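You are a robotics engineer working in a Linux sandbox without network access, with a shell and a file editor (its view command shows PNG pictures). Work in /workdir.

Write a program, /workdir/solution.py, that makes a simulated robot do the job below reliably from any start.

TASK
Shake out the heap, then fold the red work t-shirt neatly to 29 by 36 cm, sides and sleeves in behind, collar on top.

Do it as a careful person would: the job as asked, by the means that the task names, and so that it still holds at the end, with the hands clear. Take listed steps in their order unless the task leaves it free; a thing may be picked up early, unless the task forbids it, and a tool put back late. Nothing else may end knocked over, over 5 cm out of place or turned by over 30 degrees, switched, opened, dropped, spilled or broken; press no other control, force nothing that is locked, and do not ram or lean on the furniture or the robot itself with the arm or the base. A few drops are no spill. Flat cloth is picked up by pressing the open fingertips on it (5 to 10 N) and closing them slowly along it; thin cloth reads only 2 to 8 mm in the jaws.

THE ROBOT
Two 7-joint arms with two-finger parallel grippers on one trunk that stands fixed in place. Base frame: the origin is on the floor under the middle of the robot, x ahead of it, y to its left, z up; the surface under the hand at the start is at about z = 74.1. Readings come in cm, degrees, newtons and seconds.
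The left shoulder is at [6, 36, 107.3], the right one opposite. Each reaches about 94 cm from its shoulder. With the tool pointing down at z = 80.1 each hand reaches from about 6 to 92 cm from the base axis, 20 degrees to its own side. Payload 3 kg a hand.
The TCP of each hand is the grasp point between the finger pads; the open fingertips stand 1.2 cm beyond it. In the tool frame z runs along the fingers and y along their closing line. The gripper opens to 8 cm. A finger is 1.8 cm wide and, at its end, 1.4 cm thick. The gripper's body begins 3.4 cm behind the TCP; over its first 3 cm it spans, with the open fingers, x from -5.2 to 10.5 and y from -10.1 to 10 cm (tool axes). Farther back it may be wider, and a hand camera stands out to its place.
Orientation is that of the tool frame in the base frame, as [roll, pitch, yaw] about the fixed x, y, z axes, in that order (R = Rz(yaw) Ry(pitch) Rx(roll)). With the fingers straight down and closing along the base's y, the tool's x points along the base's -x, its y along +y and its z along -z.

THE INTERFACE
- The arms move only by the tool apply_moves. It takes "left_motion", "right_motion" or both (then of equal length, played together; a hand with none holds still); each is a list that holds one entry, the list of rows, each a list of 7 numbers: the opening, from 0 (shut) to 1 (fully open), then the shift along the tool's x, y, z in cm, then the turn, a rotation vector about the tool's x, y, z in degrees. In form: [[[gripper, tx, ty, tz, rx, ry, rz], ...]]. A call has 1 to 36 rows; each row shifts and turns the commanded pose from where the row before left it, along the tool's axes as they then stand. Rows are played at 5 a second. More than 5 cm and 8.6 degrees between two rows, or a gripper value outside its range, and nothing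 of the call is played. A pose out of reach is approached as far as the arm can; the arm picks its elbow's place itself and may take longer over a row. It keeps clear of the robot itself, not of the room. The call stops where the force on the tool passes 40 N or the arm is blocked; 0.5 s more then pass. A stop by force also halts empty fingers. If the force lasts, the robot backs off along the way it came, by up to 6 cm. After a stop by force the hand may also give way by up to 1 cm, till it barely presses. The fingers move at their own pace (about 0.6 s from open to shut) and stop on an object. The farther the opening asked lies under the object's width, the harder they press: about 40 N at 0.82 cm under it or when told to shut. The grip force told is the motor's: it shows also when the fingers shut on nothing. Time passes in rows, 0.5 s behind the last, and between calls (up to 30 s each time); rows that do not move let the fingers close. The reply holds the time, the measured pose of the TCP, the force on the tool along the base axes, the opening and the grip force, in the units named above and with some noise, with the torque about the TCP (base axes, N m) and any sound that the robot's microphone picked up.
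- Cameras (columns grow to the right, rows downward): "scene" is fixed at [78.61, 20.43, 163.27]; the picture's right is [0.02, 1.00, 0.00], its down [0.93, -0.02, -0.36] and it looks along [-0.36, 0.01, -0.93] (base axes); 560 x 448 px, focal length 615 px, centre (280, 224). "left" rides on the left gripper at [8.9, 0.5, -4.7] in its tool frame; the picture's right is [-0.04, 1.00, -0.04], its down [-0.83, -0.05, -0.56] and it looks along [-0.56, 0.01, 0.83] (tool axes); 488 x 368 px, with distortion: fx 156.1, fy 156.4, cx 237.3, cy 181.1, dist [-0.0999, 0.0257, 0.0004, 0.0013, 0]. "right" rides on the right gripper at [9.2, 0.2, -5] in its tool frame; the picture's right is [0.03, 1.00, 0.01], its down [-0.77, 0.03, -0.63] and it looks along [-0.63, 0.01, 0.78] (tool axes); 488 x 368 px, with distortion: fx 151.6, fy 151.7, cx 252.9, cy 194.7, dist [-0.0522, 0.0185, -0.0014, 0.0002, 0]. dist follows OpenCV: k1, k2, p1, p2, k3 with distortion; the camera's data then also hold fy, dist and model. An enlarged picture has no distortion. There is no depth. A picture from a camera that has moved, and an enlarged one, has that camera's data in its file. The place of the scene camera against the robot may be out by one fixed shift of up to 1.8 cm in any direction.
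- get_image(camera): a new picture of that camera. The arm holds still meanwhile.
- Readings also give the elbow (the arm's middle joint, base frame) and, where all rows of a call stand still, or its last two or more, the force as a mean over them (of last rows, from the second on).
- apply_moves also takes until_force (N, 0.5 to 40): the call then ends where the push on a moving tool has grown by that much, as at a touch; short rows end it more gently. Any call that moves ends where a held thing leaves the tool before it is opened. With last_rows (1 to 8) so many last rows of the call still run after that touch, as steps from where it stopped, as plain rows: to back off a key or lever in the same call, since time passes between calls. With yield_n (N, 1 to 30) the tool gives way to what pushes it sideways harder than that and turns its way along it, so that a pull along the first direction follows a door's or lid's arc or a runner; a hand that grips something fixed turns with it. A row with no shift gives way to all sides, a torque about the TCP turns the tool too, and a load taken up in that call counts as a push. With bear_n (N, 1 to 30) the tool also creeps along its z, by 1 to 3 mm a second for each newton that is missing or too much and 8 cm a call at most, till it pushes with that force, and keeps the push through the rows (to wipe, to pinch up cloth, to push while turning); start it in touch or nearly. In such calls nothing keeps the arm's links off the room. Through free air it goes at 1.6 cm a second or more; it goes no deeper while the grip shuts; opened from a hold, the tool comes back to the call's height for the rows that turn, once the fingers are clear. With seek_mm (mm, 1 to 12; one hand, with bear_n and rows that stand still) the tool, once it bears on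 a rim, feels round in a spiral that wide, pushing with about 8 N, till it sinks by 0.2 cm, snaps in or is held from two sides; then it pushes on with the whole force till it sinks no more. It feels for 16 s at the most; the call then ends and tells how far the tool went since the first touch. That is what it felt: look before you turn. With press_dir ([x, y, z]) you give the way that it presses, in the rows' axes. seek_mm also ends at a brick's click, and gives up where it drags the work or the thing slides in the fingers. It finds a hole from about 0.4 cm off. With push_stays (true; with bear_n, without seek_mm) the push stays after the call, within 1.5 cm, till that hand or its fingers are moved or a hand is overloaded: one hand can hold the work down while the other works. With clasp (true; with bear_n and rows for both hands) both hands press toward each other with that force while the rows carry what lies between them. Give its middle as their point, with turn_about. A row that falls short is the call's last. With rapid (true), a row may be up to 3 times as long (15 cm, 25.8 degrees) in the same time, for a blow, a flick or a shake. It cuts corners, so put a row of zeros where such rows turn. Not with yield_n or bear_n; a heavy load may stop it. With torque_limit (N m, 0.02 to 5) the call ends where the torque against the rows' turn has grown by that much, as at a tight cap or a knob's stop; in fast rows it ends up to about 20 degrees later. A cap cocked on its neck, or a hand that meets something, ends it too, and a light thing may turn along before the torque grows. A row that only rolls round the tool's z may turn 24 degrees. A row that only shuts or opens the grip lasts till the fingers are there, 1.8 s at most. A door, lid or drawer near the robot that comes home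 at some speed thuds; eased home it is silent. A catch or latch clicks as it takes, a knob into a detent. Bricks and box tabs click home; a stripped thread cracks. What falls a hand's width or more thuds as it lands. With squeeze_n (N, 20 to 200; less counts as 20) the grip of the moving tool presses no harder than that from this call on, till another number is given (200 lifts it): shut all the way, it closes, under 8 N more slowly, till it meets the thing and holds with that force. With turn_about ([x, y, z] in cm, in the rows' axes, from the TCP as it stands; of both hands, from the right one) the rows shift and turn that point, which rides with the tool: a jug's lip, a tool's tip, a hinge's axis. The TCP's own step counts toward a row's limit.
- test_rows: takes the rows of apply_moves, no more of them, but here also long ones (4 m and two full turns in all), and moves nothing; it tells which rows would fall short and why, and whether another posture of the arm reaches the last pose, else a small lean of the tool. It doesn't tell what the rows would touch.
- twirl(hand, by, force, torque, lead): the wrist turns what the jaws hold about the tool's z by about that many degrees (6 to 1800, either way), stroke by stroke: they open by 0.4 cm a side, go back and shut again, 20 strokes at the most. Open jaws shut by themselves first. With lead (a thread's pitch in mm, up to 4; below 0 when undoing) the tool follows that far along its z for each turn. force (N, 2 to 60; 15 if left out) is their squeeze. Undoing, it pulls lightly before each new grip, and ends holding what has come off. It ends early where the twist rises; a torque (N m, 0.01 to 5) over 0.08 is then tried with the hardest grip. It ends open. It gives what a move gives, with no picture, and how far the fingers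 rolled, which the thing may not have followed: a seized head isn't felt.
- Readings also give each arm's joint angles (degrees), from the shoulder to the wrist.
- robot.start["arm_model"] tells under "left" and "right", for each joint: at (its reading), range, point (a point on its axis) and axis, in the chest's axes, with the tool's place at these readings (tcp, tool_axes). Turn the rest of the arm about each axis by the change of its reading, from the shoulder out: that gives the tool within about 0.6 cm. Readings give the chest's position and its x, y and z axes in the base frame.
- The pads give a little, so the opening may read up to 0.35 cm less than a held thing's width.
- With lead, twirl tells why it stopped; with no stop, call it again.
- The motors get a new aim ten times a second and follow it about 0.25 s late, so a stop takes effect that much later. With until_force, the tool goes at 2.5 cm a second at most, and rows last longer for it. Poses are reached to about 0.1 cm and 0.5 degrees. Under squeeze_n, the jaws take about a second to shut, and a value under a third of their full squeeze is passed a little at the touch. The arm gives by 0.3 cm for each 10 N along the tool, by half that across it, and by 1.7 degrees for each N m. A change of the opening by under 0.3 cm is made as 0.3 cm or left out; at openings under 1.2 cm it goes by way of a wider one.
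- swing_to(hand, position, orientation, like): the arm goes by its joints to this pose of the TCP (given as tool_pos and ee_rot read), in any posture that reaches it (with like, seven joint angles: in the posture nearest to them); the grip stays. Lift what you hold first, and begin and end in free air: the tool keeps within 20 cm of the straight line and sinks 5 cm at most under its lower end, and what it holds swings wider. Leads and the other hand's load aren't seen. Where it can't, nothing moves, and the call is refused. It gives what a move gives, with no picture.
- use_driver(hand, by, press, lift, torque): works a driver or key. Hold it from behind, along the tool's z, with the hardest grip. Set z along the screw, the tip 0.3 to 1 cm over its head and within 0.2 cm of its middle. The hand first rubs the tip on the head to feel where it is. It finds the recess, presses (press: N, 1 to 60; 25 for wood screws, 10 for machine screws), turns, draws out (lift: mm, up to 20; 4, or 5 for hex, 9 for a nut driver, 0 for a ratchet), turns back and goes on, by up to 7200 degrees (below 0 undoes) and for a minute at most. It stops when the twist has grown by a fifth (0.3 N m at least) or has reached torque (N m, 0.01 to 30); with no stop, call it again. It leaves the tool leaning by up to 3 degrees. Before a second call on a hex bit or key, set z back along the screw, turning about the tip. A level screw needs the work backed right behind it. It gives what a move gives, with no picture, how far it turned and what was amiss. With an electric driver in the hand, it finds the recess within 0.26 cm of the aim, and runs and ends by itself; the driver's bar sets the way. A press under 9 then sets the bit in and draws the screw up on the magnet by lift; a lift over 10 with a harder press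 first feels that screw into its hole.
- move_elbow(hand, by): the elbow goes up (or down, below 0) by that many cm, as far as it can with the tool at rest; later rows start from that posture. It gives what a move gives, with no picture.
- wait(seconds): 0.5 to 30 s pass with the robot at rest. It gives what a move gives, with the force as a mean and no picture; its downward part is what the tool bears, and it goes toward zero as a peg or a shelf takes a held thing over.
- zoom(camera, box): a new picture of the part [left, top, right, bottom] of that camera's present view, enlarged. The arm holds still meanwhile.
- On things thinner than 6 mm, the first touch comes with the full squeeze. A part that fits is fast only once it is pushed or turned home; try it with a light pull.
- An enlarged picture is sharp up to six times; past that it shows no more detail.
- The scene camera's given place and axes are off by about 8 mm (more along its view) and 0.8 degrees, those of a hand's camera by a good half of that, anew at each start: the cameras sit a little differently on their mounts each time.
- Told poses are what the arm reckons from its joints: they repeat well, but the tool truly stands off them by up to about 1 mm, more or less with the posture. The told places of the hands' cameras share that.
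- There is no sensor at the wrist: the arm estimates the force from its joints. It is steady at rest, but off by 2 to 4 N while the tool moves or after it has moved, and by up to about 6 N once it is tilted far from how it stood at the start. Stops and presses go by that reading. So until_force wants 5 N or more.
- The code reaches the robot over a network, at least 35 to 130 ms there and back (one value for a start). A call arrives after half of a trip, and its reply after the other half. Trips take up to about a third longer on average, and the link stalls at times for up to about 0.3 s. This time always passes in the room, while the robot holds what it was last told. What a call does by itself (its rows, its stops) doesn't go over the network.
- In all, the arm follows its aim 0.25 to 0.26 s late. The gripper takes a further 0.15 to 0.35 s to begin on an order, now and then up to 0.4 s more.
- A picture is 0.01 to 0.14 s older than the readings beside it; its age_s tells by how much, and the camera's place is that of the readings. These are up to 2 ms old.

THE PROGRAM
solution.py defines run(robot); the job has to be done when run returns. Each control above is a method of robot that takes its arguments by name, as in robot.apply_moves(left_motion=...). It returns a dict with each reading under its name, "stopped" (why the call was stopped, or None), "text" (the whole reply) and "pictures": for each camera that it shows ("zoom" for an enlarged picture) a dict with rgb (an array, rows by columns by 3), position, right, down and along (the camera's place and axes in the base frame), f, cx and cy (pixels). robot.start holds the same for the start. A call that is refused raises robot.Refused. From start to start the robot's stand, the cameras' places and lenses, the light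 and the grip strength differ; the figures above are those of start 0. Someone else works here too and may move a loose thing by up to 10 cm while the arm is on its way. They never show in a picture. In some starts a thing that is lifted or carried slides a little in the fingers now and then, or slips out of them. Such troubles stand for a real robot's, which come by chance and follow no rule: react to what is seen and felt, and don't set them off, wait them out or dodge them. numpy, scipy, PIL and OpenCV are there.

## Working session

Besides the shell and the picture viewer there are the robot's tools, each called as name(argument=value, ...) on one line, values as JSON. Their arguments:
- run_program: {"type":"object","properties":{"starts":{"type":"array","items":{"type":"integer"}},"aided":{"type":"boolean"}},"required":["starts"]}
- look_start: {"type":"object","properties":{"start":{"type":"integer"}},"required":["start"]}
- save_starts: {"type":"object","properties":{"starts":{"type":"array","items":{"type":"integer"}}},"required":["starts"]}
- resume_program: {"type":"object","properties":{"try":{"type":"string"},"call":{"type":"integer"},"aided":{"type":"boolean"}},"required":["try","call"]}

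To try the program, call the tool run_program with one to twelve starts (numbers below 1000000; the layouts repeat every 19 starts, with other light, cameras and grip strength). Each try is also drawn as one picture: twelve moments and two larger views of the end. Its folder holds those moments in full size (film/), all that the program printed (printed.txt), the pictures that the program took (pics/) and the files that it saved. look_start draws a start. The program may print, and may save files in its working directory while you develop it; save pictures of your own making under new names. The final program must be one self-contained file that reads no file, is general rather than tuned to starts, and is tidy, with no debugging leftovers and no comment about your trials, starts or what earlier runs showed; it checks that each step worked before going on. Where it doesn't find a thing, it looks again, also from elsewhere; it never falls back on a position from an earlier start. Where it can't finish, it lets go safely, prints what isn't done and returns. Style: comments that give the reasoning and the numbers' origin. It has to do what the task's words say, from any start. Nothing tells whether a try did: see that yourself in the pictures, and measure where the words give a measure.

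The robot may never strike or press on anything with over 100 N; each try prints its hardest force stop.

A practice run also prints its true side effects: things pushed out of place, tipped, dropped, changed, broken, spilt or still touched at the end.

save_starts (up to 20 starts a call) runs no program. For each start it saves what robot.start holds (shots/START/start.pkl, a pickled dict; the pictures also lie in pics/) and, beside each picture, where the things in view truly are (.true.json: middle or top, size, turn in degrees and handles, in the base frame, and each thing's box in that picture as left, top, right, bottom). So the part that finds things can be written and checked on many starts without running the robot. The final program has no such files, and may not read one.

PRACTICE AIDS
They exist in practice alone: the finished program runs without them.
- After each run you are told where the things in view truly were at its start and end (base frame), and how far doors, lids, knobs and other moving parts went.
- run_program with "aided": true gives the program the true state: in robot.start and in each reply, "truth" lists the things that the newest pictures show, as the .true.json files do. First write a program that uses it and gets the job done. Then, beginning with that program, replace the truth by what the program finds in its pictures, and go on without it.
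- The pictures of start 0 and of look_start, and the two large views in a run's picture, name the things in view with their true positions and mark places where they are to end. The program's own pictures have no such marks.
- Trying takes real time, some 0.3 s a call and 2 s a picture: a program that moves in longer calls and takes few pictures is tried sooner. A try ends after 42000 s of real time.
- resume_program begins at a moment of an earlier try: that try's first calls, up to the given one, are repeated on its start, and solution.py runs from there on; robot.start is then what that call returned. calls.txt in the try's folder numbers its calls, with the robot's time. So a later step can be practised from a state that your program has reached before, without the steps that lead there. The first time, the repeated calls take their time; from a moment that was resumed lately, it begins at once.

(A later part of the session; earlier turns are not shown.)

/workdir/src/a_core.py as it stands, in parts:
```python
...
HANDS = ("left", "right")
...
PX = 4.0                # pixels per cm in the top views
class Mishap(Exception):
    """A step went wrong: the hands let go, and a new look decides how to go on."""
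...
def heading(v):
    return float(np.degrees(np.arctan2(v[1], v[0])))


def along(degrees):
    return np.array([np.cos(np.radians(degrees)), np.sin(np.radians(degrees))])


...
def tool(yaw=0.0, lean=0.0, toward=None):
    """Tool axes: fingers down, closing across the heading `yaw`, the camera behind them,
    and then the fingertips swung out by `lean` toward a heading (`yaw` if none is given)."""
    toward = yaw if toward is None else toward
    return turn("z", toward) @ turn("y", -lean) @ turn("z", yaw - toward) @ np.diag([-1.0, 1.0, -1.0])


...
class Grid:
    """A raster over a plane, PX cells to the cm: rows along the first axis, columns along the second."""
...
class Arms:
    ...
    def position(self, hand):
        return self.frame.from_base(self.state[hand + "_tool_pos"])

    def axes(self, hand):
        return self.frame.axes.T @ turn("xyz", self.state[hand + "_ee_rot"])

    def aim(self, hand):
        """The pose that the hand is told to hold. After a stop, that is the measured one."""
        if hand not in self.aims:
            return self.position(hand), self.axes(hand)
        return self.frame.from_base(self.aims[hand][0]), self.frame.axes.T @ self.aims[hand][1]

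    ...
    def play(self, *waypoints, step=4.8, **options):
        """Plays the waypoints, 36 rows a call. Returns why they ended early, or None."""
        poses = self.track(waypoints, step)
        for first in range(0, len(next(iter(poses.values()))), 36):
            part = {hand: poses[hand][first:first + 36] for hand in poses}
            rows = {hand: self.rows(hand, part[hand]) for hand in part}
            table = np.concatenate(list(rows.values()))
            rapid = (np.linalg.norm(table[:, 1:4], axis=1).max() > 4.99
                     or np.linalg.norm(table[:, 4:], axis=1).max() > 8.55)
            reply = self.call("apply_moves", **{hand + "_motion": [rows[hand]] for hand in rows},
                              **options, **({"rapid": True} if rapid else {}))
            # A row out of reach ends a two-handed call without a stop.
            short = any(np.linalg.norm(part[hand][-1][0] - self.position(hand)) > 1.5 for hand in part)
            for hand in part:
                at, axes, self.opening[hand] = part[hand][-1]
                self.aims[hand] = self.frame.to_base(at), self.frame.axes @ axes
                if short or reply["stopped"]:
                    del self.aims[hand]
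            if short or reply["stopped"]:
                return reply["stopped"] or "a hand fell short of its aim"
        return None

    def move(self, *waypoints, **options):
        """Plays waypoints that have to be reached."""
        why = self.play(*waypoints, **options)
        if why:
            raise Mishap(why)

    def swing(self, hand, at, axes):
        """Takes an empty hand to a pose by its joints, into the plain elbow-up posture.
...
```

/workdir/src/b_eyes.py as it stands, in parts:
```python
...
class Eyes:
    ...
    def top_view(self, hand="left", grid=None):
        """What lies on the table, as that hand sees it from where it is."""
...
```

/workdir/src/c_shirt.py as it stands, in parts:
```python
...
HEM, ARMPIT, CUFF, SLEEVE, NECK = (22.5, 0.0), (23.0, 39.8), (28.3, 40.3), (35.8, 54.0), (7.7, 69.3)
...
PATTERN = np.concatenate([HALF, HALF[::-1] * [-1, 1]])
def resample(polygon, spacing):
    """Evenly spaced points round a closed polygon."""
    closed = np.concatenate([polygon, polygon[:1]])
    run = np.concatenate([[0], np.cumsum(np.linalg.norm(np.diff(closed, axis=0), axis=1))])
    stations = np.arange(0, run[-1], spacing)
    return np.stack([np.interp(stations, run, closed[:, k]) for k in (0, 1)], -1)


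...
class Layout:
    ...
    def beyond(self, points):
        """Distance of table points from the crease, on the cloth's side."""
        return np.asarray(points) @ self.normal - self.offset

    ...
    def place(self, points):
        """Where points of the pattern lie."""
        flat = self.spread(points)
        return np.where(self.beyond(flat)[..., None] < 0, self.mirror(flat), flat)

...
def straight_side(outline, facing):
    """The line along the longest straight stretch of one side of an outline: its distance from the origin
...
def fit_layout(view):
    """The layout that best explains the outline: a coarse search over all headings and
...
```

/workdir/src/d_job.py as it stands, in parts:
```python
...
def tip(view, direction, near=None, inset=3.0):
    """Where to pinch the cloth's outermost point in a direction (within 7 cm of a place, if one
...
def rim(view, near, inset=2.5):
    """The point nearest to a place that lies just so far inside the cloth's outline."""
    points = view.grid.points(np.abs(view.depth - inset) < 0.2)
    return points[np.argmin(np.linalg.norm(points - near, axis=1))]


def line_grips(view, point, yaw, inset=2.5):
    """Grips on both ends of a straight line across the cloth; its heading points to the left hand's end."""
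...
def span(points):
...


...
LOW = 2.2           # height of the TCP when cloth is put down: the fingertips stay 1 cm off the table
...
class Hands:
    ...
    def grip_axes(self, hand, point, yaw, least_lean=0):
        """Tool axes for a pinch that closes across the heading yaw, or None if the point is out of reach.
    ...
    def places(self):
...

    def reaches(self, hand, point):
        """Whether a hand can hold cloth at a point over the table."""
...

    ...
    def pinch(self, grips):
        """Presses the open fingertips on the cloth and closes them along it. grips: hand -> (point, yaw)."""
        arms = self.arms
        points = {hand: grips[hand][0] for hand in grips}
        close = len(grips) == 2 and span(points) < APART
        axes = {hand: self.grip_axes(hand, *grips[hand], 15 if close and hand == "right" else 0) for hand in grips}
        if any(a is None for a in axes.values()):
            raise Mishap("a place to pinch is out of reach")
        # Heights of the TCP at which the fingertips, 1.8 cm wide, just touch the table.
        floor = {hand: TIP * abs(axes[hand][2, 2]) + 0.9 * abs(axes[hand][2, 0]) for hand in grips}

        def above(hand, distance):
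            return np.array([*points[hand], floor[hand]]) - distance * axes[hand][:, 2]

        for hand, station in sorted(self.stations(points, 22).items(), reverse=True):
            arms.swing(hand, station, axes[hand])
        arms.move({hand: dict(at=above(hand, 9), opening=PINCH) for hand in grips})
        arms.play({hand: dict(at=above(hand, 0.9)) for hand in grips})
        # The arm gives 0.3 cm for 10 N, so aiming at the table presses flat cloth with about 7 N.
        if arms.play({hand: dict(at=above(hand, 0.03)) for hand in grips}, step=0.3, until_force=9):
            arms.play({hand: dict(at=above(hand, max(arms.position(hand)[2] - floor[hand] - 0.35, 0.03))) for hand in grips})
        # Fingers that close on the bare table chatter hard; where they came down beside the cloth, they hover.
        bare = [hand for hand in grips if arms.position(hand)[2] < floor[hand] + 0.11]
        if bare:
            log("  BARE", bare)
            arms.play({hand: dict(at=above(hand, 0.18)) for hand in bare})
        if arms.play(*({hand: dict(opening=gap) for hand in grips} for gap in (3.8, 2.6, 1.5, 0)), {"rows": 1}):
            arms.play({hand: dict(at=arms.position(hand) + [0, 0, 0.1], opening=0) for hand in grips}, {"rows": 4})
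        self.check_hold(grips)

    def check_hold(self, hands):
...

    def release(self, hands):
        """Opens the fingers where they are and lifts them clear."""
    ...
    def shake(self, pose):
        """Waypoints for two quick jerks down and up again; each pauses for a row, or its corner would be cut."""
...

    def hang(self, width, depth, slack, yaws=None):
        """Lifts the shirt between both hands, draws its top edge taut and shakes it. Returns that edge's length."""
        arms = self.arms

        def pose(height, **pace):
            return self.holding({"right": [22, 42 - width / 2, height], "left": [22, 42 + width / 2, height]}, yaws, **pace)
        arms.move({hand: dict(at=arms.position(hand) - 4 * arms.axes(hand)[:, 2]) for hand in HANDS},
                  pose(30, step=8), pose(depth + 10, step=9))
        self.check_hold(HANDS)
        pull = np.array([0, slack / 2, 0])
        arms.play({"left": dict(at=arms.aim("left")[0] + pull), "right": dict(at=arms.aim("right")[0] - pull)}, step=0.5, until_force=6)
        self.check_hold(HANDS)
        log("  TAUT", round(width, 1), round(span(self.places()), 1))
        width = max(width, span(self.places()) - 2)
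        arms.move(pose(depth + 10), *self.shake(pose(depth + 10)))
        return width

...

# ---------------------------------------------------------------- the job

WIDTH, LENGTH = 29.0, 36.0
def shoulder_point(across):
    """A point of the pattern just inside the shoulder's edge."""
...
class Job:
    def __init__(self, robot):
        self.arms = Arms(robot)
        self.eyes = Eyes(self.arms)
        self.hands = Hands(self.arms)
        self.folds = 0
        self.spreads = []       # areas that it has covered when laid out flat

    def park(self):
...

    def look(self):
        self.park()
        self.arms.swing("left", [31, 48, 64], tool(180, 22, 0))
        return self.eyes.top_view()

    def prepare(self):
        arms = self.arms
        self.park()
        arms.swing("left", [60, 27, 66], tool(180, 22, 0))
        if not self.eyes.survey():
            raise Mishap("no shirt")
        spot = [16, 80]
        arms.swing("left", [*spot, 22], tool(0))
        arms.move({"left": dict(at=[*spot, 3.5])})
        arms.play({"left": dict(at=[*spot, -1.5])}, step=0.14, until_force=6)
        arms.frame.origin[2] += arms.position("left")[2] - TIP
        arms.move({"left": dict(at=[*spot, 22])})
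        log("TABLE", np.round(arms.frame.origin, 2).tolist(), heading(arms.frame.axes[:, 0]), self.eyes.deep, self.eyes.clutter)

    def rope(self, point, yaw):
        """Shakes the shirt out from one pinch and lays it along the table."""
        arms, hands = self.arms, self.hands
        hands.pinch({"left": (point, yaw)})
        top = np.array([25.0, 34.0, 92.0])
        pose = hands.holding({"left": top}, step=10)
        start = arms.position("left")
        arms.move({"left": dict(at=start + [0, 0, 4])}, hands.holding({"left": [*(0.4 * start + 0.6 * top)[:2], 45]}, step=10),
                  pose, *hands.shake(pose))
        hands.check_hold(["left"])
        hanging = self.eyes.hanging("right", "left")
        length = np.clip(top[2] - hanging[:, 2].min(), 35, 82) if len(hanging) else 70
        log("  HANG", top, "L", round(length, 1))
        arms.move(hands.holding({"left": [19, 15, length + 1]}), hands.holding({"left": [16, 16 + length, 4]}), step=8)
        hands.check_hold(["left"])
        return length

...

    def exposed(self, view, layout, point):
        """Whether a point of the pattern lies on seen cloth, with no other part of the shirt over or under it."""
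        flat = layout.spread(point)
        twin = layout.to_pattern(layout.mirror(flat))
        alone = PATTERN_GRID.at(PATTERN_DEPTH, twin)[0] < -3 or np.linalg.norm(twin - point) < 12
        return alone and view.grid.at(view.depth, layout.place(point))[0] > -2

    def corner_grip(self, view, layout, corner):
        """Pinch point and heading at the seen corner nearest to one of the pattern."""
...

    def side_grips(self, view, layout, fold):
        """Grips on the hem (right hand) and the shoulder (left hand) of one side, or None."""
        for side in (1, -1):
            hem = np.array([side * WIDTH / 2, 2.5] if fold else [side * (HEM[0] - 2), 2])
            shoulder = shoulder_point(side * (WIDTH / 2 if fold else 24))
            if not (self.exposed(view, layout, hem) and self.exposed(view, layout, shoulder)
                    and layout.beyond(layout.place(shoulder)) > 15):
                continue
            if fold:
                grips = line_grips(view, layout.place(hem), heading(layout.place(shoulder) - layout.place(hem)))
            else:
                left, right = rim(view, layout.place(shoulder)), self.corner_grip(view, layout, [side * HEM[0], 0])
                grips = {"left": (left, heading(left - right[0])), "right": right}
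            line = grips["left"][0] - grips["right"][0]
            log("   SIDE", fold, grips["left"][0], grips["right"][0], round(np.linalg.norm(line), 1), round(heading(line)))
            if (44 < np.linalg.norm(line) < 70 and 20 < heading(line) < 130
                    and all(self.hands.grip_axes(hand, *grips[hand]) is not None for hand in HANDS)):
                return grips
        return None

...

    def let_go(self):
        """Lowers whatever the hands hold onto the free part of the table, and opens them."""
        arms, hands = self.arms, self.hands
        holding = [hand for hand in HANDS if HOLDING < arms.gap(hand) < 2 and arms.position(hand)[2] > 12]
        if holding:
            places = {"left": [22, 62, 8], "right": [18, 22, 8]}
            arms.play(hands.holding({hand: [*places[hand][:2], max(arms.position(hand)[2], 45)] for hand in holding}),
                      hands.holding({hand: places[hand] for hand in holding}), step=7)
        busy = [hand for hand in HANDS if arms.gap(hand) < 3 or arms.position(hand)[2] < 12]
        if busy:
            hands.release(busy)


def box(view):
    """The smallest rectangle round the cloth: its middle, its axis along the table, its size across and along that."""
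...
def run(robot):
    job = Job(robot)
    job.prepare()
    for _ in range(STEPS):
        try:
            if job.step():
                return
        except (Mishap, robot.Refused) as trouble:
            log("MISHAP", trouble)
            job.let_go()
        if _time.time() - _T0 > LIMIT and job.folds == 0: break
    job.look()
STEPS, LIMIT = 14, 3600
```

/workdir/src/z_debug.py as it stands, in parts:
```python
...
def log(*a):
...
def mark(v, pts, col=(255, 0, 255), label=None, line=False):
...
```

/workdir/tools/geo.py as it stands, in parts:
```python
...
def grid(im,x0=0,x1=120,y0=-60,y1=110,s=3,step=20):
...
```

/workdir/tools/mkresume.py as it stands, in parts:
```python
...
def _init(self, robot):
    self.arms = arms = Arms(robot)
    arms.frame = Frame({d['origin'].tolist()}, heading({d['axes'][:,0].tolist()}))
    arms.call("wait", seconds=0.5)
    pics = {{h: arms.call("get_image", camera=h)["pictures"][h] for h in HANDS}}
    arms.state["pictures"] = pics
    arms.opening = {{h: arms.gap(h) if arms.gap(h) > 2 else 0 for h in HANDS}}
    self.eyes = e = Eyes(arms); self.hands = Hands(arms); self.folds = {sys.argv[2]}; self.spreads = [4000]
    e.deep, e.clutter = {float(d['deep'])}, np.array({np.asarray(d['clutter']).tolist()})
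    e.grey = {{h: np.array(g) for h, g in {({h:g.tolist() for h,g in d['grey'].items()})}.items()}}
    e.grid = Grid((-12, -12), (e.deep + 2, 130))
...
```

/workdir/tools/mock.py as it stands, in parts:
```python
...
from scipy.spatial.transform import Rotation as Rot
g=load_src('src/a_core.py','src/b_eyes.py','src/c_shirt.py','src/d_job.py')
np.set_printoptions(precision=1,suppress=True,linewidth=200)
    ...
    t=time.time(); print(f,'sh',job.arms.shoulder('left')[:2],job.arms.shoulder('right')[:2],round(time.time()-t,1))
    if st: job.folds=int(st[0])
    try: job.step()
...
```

View /workdir/view/a.png

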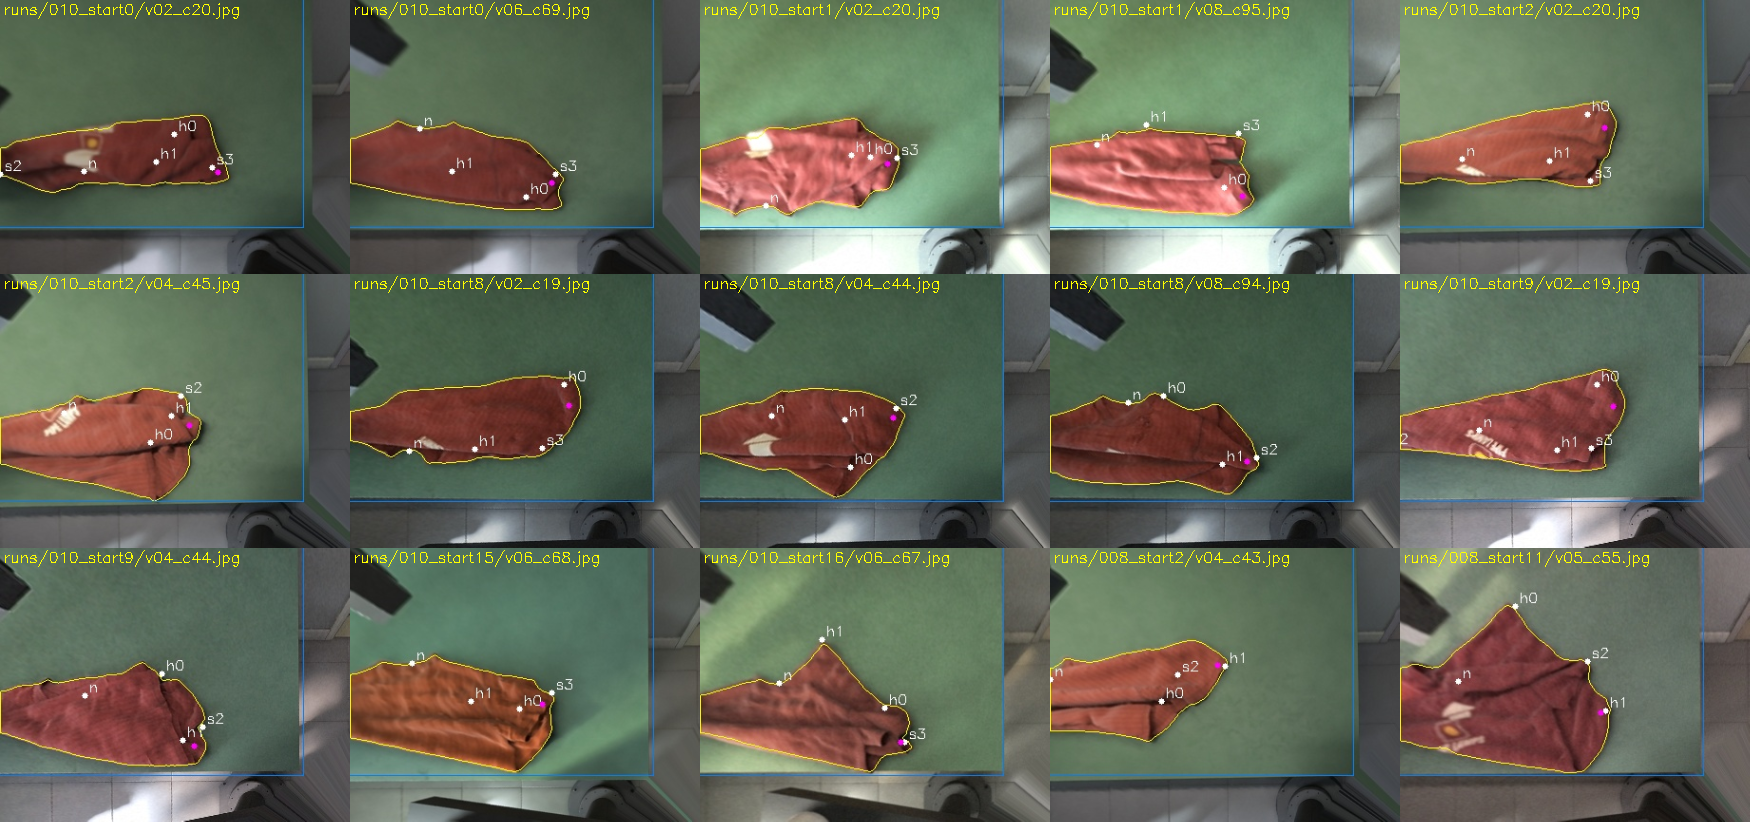

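```bash
cd /workdir && python tools/grips.py runs/010_start12; awk '/^ACT near_fold/{f=1} f' runs/010_start12/log.txt | grep -E "^ACT|      T|lay/play" -A0 | grep -v "^--" | cut -c1-170 | tail -22
cp src/d_job.py exp/d_job_v3.py
python - <<'E'
s=open('src/d_job.py').read()
def between(s,a,b,new):
    i=s.index(a); j=s.index(b,i); return s[:i]+new+s[j:]
s=s.replace('''for gap in (3.8, 2.6, 1.5, 0)), {"rows": 1}):''','''for gap in (3.4, 1.8, 0))):''')
s=between(s,"    def hang(self","# ---------------------------------------------------------------- the job",'''    def hang(self, width, depth, slack, yaws=None, middle=42):
        """Lifts the shirt between both hands, draws its top edge taut and shakes it. Returns that edge's length."""
        arms = self.arms

        def pose(height, **pace):
            return self.holding({"right": [22, middle - width / 2, height], "left": [22, middle + width / 2, height]}, yaws, **pace)
        arms.move({hand: dict(at=arms.position(hand) - 4 * arms.axes(hand)[:, 2]) for hand in HANDS},
                  pose(30, step=7), pose(depth + 14, step=9))
        self.check_hold(HANDS)
        pull = np.array([0, slack / 2, 0])
        arms.play({"left": dict(at=arms.aim("left")[0] + pull), "right": dict(at=arms.aim("right")[0] - pull)}, step=0.5, until_force=6)
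        self.check_hold(HANDS)
        log("  TAUT", round(width, 1), round(span(self.places()), 1))
        width = max(width, span(self.places()) - 2)
        arms.move(pose(depth + 14), *self.shake(pose(depth + 14)))
        return width

    def lay(self, ends, ahead, depth, drag, yaws=None, low=LOW):
        """Lays down what hangs from both hands, which come to rest at the ends. Its lower edge lands ahead of them,
        and the hands come back as fast as they sink, so that it neither piles up nor rolls under."""
        def pose(outs, height, **pace):
            points = {hand: [*(ends[hand] + outs[hand] * ahead), height] for hand in HANDS}
            log("    LAY", *(np.array(points[hand]) for hand in HANDS))
            return self.holding(points, yaws, **pace)
        top = depth + 4
        first = {hand: next((out for out in np.arange(top + drag, 0, -1.0) if self.reaches(hand, [*(ends[hand] + out * ahead), top])), 0)
                 for hand in HANDS}
        heights = np.linspace(top, 7.5, int(np.ceil((top - 7.5) / 12)) + 1)[1:]
        self.arms.move(pose(first, top, step=10), {"rows": 2},
                       *(pose({hand: min(height + max(drag, 3), first[hand] - 0.5 * (top - height)) for hand in HANDS}, height, step=6) for height in heights),
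                       pose(dict.fromkeys(HANDS, 4), low + 1.5, step=4), pose(dict.fromkeys(HANDS, 0), low, step=3))
        self.check_hold(HANDS)


''')
s=between(s,"    def look(self","    def prepare",'''    def look(self):
        if not self.kept:
            self.park()
        self.arms.swing("left", [31, 48, 64], tool(180, 22, 0))
        return self.eyes.top_view()

''')
s=s.replace("        self.spreads = []       # areas that it has covered when laid out flat\n","        self.spreads = 0        # how often in a row it has been spread out\n        self.kept = False       # whether the right hand still holds its corner\n")
s=between(s,"    def rope(self","    def exposed",'''    def rope(self, grip, way):
        """Shakes the shirt from one pinch and lays it along the table, to the left (way 1) or right (-1). Returns its length."""
        arms, hands = self.arms, self.hands
        hands.pinch({"left": grip})
        top = np.array([24.0, 50 - 16 * way, 92.0])
        pose = hands.holding({"left": top}, step=10)
        start = arms.position("left")
        arms.move({"left": dict(at=start + [0, 0, 4])}, hands.holding({"left": [*(0.4 * start + 0.6 * top)[:2], 45]}, step=10),
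                  pose, *hands.shake(pose))
        hands.check_hold(["left"])
        hanging = self.eyes.hanging("right", "left")
        length = np.clip(top[2] - hanging[:, 2].min(), 35, 80) if len(hanging) else 75
        log("  HANG", top, "L", round(length, 1))
        first = 50 - way * (length + 10) / 2
        arms.move(hands.holding({"left": [16, first, length + 7]}), hands.holding({"left": [15, 100 - first, 3]}), step=8)
        hands.check_hold(["left"])
        return length

    def shake_out(self, grip, by_hem):
        """Ropes the shirt, takes both ends of the rope and lays the shirt out between them."""
        arms, hands = self.arms, self.hands
        way = -1 if by_hem else 1
        log("ACT rope", way)
        if self.rope(grip, way) < 58:
            hands.release(["left"])
            view = self.look()
            grip, way = tip(view, along(-90 * way)), 1
            mark(view, [grip[0]])
            log("ACT rerope")
            self.rope(grip, way)
        log("ACT stretch")
        if way == 1:
            arms.swing("right", [14, 16, 42], tool(45))
            view = self.eyes.top_view("right", Grid((-12, -12), (60, 80)))
            grips = {"right": tip(view, along(-90))}
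        else:
            hands.release(["left"])
            view = self.look()
            grips = {"right": tip(view, along(-90), inset=2.6), "left": tip(view, along(90), inset=4.0)}
        mark(view, [g[0] for g in grips.values()])
        hands.pinch(grips)
        width = span(hands.places()) - 1
        width = hands.hang(width, 50, max(82 - width, 2))
        left = min(12 + width, self.eyes.clutter[1] - 6)
        hands.lay({"right": np.array([6.0, left - width]), "left": np.array([6.0, left])}, along(0), 50, 4)
        hands.release(["left"])
        self.kept = True

''')
s=between(s,"    def side_grips","    def let_go",'''    def side_grips(self, view, layout):
        """Grips on the hem's corner (right hand) and the shoulder (left hand) of one side, or None."""
        for side in (1, -1):
            hem, shoulder = np.array([side * (HEM[0] - 2), 2]), shoulder_point(side * 20.5)
            if not (self.exposed(view, layout, hem) and self.exposed(view, layout, shoulder)
                    and layout.beyond(layout.place(shoulder)) > 15):
                continue
            left = rim(view, layout.place(shoulder))
            if self.kept:
                right, grips = self.hands.places()["right"], {}
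                log("   KEPT", right, layout.place(hem))
                if np.linalg.norm(right - layout.place(hem)) > 7:
                    continue
            else:
                grips = {"right": self.corner_grip(view, layout, [side * HEM[0], 0])}
                right = grips["right"][0]
            grips["left"] = left, heading(left - right)
            log("   SIDE", left, right, round(np.linalg.norm(left - right), 1), round(heading(left - right)))
            if (44 < np.linalg.norm(left - right) < 70 and 20 < heading(left - right) < 130
                    and all(self.hands.grip_axes(hand, *grips[hand]) is not None for hand in grips)):
                return grips
        return None

    def loose_grip(self, view, layout):
        """Where to pick the shirt up for a shake, and whether that is taken for a corner of the hem."""
        options = []
        if layout.misfit < 0.9 and view.area > 1500:
            for point in (shoulder_point(26), shoulder_point(-26), np.add(HEM, [-2, 2]), np.add(HEM, [-2, 2]) * [-1, 1]):
                if self.exposed(view, layout, point) and layout.beyond(layout.place(point)) > 20:
                    by_hem = point[1] < 10
                    options.append((self.corner_grip(view, layout, point) if by_hem else (rim(view, layout.place(point)), 0), by_hem))
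        if view.area > 1000:
            options.append((tip(view, along(0)), True))
        tips = [tip(view, along(angle)) for angle in range(0, 360, 10)]
        options += [(grip, False) for grip in sorted(tips, key=lambda grip: np.sum(np.linalg.norm(view.points - grip[0], axis=1) < 9))]
        for grip, by_hem in options:
            if self.hands.grip_axes("left", *grip) is not None:
                return grip, by_hem
        raise Mishap("no part of the shirt is in reach")

    def spread(self, grips):
        arms, hands = self.arms, self.hands
        hands.pinch(grips)
        self.kept = False
        width = span(hands.places()) - 2
        width = hands.hang(width, 56, max(68 - width, 2))
        near = {hand: min(4.0, arms.shoulder(hand)[0] + 34) for hand in HANDS}
        hands.lay({"right": np.array([near["right"], 9]), "left": np.array([near["left"], 9 + width])}, along(0), 56, 5)
        hands.release(HANDS)

    def fold_in_half(self, view, layout):
        hands = self.hands
        near, far = sorted(layout.spread([[x, NECK[1] - LENGTH + 0.7] for x in (-20, 20)]), key=lambda point: point[0])
        grips = line_grips(view, near, heading(far - near), 2.2)
        mark(view, [g[0] for g in grips.values()])
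        hands.pinch(grips)
        yaws = {hand: yaw + 90 - grips[hand][1] for hand, yaw in hands.yaws().items()}
        width = hands.hang(span(hands.places()) - 2, LENGTH, 10, yaws, 29)
        hands.lay({"right": np.array([41.0, 28 - width / 2]), "left": np.array([41.0, 28 + width / 2])}, along(180), LENGTH - 1, 2, yaws)
        hands.release(HANDS)

    def fold_side(self, view, side):
        arms, hands = self.arms, self.hands
        outline = resample(view.grid.outline(view.cloth), 1.0)
        offset, normal = straight_side(outline, 180)
        down, outward = along(normal), side * along(normal - 90)
        if side == 1:
            across = np.median(view.grid.points(view.pale) @ outward) + WIDTH / 2
        else:
            lane = outline[np.abs(outline @ down - offset - 16) < 11] @ outward
            across = np.median(lane[lane < lane.mean()]) + WIDTH
        length = np.max(outline[np.abs(outline @ outward - across + WIDTH / 2) < 10] @ down) - offset
        log("  TUCK", round(offset, 1), round(normal, 1), round(across, 1), round(length, 1))
        grips = {hand: ((offset + distance) * down + across * outward, normal - 180) for hand, distance in (("left", 2.8), ("right", length - 7))}
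        mark(view, [g[0] for g in grips.values()])
        hands.pinch(grips)
        yaws = hands.yaws()
        ends = {hand: grips[hand][0] + sign * 0.4 * down for hand, sign in zip(HANDS, (-1, 1))}
        arms.move(*(hands.holding({hand: [*(ends[hand] - out * outward), height] for hand in HANDS}, yaws) for out, height in ((1, 5), (14, 20))))
        hands.lay(ends, -outward, 20, 0, yaws, LOW + 0.5)
        hands.release(HANDS)

    def step(self):
        """Looks at the shirt and does what comes next. Returns True when the job is done."""
        view = self.look()
        folds, self.folds = self.folds, 0
        log("  BOX", folds, *box(view)[:2], np.array(box(view)[2:]), "fill", round(view.area / np.prod(box(view)[2:]), 2))
        if folds == 3:
            return True
        if folds:
            log("ACT side", folds)
            self.fold_side(view, 1 if folds == 1 else -1)
            self.folds = folds + 1
            return False
        layout = fit_layout(view)
        mark(view, layout.place(resample(PATTERN, 0.5)), (255, 255, 0), line=True)
        face_up = view.pale.sum() > 30 * PX ** 2
        known = layout.misfit < 1.0 and view.area > 1500
        log("  FIT", layout.parameters, "size", round(layout.size, 3), "misfit", round(layout.misfit, 2), "face_up", face_up)
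        if known and face_up and view.area > 2650 and self.spreads:
            log("ACT half_fold")
            self.fold_in_half(view, layout)
            self.folds, self.spreads = 1, 0
            return False
        grips = self.side_grips(view, layout) if known else None
        if grips:
            mark(view, [g[0] for g in grips.values()])
            log("ACT spread")
            self.spread(grips)
            self.spreads += 1
        elif self.kept:
            self.let_go()
        else:
            grip, by_hem = self.loose_grip(view, layout)
            mark(view, [grip[0]])
            self.spreads = 0
            self.shake_out(grip, by_hem)
        return False

''')
s=s.replace('''        arms, hands = self.arms, self.hands
        holding = [hand''','''        arms, hands = self.arms, self.hands
        self.kept = False
        holding = [hand''')
s=s.replace("    job.look()\nSTEPS, LIMIT = 14, 3600","    job.let_go(); job.look()\nSTEPS, LIMIT = 20, 3300")
s=s.replace("and job.folds == 0: break","and job.folds == 0 and (job.spreads == 0 or _time.time() - _T0 > LIMIT + 500): break")
open('src/d_job.py','w').write(s)
s=open('src/a_core.py').read()
s=s.replace("self.position(hand)) > 1.5 for hand in part)","self.position(hand)) > (3 if rapid else 1.5) for hand in part)")
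open('src/a_core.py','w').write(s)
E
sed -i 's/self.spreads = \[4000\]/self.spreads = 1; self.kept = False/' tools/mkresume.py
sed -i 's/if st: job.folds=int(st\[0\])/if st: job.folds=int(st[0]); job.spreads=1/' tools/mock.py
python tools/mock.py -v runs/008_start1/v04_c48.pkl:0;  python tools/mock.py runs/010_start10/v03*.pkl runs/010_start10/v05*.pkl runs/010_start10/v08*.pkl  runs/008_start2/v06*.pkl runs/010_start2/v01*.pkl
```

```text
start12 l15 z1.6 f9 7s 0.76>0.67>0.73 | r26 z1.8 f8 2s 0.73>0.67 | l42 z1.5 f5 8s 0.34 | r42 z1.6 f10 8s 0.69>0.63 | l58 z1.5 f2 8s 0.48 | r58 z1.8 f10 8s 0.36 | l74 z1.5 f8 7s 0.69>0.34 | r74 z1.6 f8 7s 0.46>0.25 | l88 z1.6 f7 8s 0.48>0.23 | r88 z1.8 f9 8s 0.27
ACT near_fold
      T {'c': [[7.2, 7.8, 0.2], [36.8, 7.2, 0.2], [26.1, 57.3, 0.8], [-2.8, 55.8, -9.2]], 'neck': [24.3, 69.4, 0.2], 'open': 0.77, 'top': 3.3}
      T {'c': [[7.1, 7.7, 0.2], [36.8, 7.2, 0.2], [26.1, 57.3, 0.8], [-2.8, 55.8, -9.2]], 'neck': [24.3, 69.4, 0.2], 'open': 0.77, 'top': 3.1}
      T {'c': [[8.3, 6.4, 0.2], [36.5, 7.3, 0.2], [26.0, 57.5, 0.6], [-2.8, 57.2, -7.8]], 'neck': [22.5, 69.4, 0.2], 'open': 0.75, 'top': 3.2}
      T {'c': [[27.9, 4.5, 7.2], [36.5, 7.3, 0.2], [26.0, 57.5, 0.7], [18.9, 58.2, 0.8]], 'neck': [28.5, 70.2, 8.5], 'open': 0.34, 'top': 20.1}
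[76] apply_moves step/fold_near_side/lay/play [13, 13] {'rapid': True} t=218.1 real=2364 
      T {'c': [[24.3, 3.7, 0.2], [36.3, 8.0, 0.2], [25.6, 57.8, 0.1], [27.9, 57.9, 0.5]], 'neck': [22.5, 70.1, 0.2], 'open': 0.54, 'top': 3.3}
      T {'c': [[24.3, 3.7, 0.2], [36.3, 8.0, 0.2], [25.7, 57.7, 0.1], [27.9, 57.9, 0.5]], 'neck': [22.9, 70.1, 0.2], 'open': 0.54, 'top': 3.4}
      T {'c': [[24.3, 3.7, 0.2], [36.3, 8.0, 0.2], [25.7, 57.7, 0.1], [27.9, 57.9, 0.5]], 'neck': [22.8, 70.1, 0.2], 'open': 0.54, 'top': 3.4}
ACT half_fold
      T {'c': [[24.3, 3.7, 0.2], [36.3, 8.0, 0.2], [25.7, 57.7, 0.1], [28.0, 57.8, 0.5]], 'neck': [22.8, 70.1, 0.2], 'open': 0.55, 'top': 3.4}
      T {'c': [[24.3, 3.7, 0.2], [36.3, 8.0, 0.2], [25.7, 57.7, 0.1], [28.0, 57.8, 0.5]], 'neck': [22.8, 70.1, 0.2], 'open': 0.54, 'top': 3.4}
      T {'c': [[23.9, 5.0, 0.2], [36.4, 9.0, 0.2], [25.6, 56.6, 0.1], [28.0, 56.8, 0.5]], 'neck': [22.7, 68.6, 0.2], 'open': 0.52, 'top': 3.3}
      T {'c': [[22.2, 26.9, 0.2], [37.3, 28.0, 0.2], [40.1, 36.2, 1.9], [24.9, 34.5, 0.1]], 'neck': [24.1, 51.1, 0.2], 'open': 0.23, 'top': 29.9}
[90] apply_moves step/fold_in_half/lay/play [16, 16] {'rapid': True} t=262.3 real=2887 
      T {'c': [[8.0, 34.7, 2.0], [38.1, 30.7, 0.2], [41.7, 30.5, 0.4], [17.9, 35.2, 0.3]], 'neck': [24.1, 42.4, 1.3], 'open': 0.37, 'top': 4.9}
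      T {'c': [[7.9, 34.9, 1.9], [38.1, 30.7, 0.2], [41.7, 30.5, 0.4], [17.9, 35.2, 0.3]], 'neck': [24.2, 42.4, 1.2], 'open': 0.37, 'top': 4.8}
runs/008_start1/v04_c48.pkl sh [-27.8  53.3] [-22.8 -18.5] 0.0
  BOX 0 [30.5 42.4] [-0.  1.] [57.7 68.1] fill 0.74
  FIT [22.4  9.6 88.9  1.   4.6  1.9] size 0.97 misfit 0.34 face_up True
ACT half_fold
    l 3 [43.9 42.2 10.2] lean 0 spare 6.2 near 72
    r 3 [ 5.6 42.9 10.2] lean 0 spare 11.0 near 68
    l 2 [43.9 42.2  2.1] lean 0 spare 5.3 near 73
    r 2 [ 5.6 42.9  2.1] lean 0 spare 10.2 near 68
    l 3 [43.9 42.2  1.2] lean 0 spare 5.1 near 73
    r 3 [ 5.6 42.9  1.2] lean 0 spare 10.0 near 68
  BARE ['left', 'right']
    l 1 [43.9 42.2  1.4] lean 0 spare 5.2 near 73
    r 1 [ 5.6 42.9  1.4] lean 0 spare 10.0 near 68
    l 3 [43.9 42.2  1.4] lean 0 spare 5.2 near 73
    r 3 [ 5.6 42.9  1.4] lean 0 spare 10.0 near 68
    l 12 [22.  47.2 50. ] lean 22 spare 5.8 near 50
    r 12 [22.  10.9 50. ] lean 22 spare 10.7 near 54
    l 10 [22.  52.1 50. ] lean 22 spare 23.0 near 50
    r 10 [22.   5.8 50. ] lean 22 spare 20.7 near 51
  TAUT 36.3 46.3
    l 9 [22.  51.2 50. ] lean 22 spare 23.2 near 50
    r 9 [22.   6.8 50. ] lean 22 spare 22.1 near 51
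    LAY [ 2.  50.2 39. ] [ 2.   5.8 39. ]
    LAY [ 9.5 50.2 28.5] [ 9.5  5.8 28.5]
    LAY [20.  50.2 18. ] [20.   5.8 18. ]
    LAY [30.5 50.2  7.5] [30.5  5.8  7.5]
    LAY [37.  50.2  3.7] [37.   5.8  3.7]
    LAY [41.  50.2  2.2] [41.   5.8  2.2]
    l 18 [41.  50.1  2.2] lean 0 spare 8.9 near 30
    r 18 [41.   5.8  2.2] lean 0 spare 9.5 near 35
    l 1 [41.  50.1  2.2] lean 0 spare 8.9 near 69
    r 1 [41.   5.8  2.2] lean 0 spare 9.5 near 68
    l 4 [41.  50.1 18. ] lean 0 spare 9.3 near 69
    r 4 [41.   5.8 18. ] lean 0 spare 9.9 near 68
runs/010_start10/v03_c33.pkl sh [-17.3  51.5] [-33.5 -18.7] 0.0
  BOX 0 [25.9 43.7] [-0.  1.] [47.2 68.8] fill 0.71
  FIT [ 48.9  48.1 184.4   1.    2.3   0.1] size 0.987 misfit 0.59 face_up False
ACT rope -1
  BARE ['left']
  HANG [24. 66. 92.] L 77.0
ACT stretch
  BARE ['right', 'left']
  TAUT 62.0 82.0
    LAY [62. 88. 54.] [51.  8. 54.]
    LAY [52.4 88.  42.4] [45.2  8.  42.4]
    LAY [40.8 88.  30.8] [39.4  8.  30.8]
    LAY [29.1 88.  19.1] [29.1  8.  19.1]
    LAY [17.5 88.   7.5] [17.5  8.   7.5]
    LAY [10.  88.   3.7] [10.   8.   3.7]
    LAY [ 6.  88.   2.2] [6.  8.  2.2]
runs/010_start10/v05_c57.pkl sh [-17.3  51.5] [-33.5 -18.7] 0.0
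  BOX 0 [25.1 50.8] [-0.  1.] [41.9 77. ] fill 0.61
  FIT [ 23.   71.3 223.4   0.9   4.9   0.4] size 0.949 misfit 0.49 face_up False
   SIDE [40.8 47. ] [ 6.6 86.4] 52.1 -49
ACT rope 1
  BARE ['left']
  HANG [24. 34. 92.] L 77.0
ACT stretch
  BARE ['right']
  TAUT 77.7 82.0
    LAY [62. 88. 54.] [51.  8. 54.]
    LAY [52.4 88.  42.4] [45.2  8.  42.4]
    LAY [40.8 88.  30.8] [39.4  8.  30.8]
    LAY [29.1 88.  19.1] [29.1  8.  19.1]
    LAY [17.5 88.   7.5] [17.5  8.   7.5]
    LAY [10.  88.   3.7] [10.   8.   3.7]
    LAY [ 6.  88.   2.2] [6.  8.  2.2]
runs/010_start10/v08_c97.pkl sh [-17.3  51.5] [-33.5 -18.7] 0.0
  BOX 0 [30.1 40. ] [0. 1.] [58.5 65.7] fill 0.77
  FIT [24.3  9.  90.8  0.9  1.9  0.3] size 0.936 misfit 0.53 face_up False
   SIDE [42.8 65. ] [43.1 12.6] 52.4 90
ACT spread
  BARE ['right', 'left']
  TAUT 50.4 68.0
    LAY [62. 75. 60.] [49.5  9.  60. ]
    LAY [56.8 75.  49.5] [44.2  9.  49.5]
    LAY [48. 75. 39.] [39.  9. 39.]
    LAY [37.5 75.  28.5] [33.7  9.  28.5]
    LAY [27. 75. 18.] [23.5  9.  18. ]
    LAY [16.5 75.   7.5] [13.   9.   7.5]
    LAY [ 8.  75.   3.7] [4.5 9.  3.7]
    LAY [ 4.  75.   2.2] [0.5 9.  2.2]
runs/008_start2/v06_c70.pkl sh [-32.2  49.9] [-20.9 -21.2] 0.0
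  BOX 0 [26.  41.8] [-0.  1.] [46.7 66.3] fill 0.89
  FIT [25.6  9.9 92.7  0.9  5.2  2.3] size 0.941 misfit 0.53 face_up False
   SIDE [42.2 67.2] [44.1 12.6] 54.7 92
ACT spread
  BARE ['right', 'left']
  TAUT 52.7 68.0
    LAY [50.8 75.  60. ] [61.  9. 60.]
    LAY [45.6 75.  49.5] [55.8  9.  49.5]
    LAY [40.3 75.  39. ] [48.  9. 39.]
    LAY [35.1 75.  28.5] [37.5  9.  28.5]
    LAY [24.8 75.  18. ] [27.  9. 18.]
    LAY [14.3 75.   7.5] [16.5  9.   7.5]
    LAY [ 5.8 75.   3.7] [8.  9.  3.7]
    LAY [ 1.8 75.   2.2] [4.  9.  2.2]
runs/010_start2/v01_c9.pkl sh [-32.2  49.9] [-20.9 -21.2] 0.0
  BOX 0 [31.7 43.9] [-0.  1.] [24.  21.2] fill 0.78
  FIT [-21.1  48.4  19.    1.   38.3  24.2] size 0.983 misfit 2.56 face_up False
ACT rope 1
  BARE ['left']
  HANG [24. 34. 92.] L 77.0
ACT stretch
  BARE ['right']
  TAUT 58.6 82.0
    LAY [48. 88. 54.] [62.  8. 54.]
    LAY [42.2 88.  42.4] [52.4  8.  42.4]
    LAY [36.4 88.  30.8] [40.8  8.  30.8]
    LAY [29.1 88.  19.1] [29.1  8.  19.1]
    LAY [17.5 88.   7.5] [17.5  8.   7.5]
    LAY [10.  88.   3.7] [10.   8.   3.7]
    LAY [ 6.  88.   2.2] [6.  8.  2.2]
```

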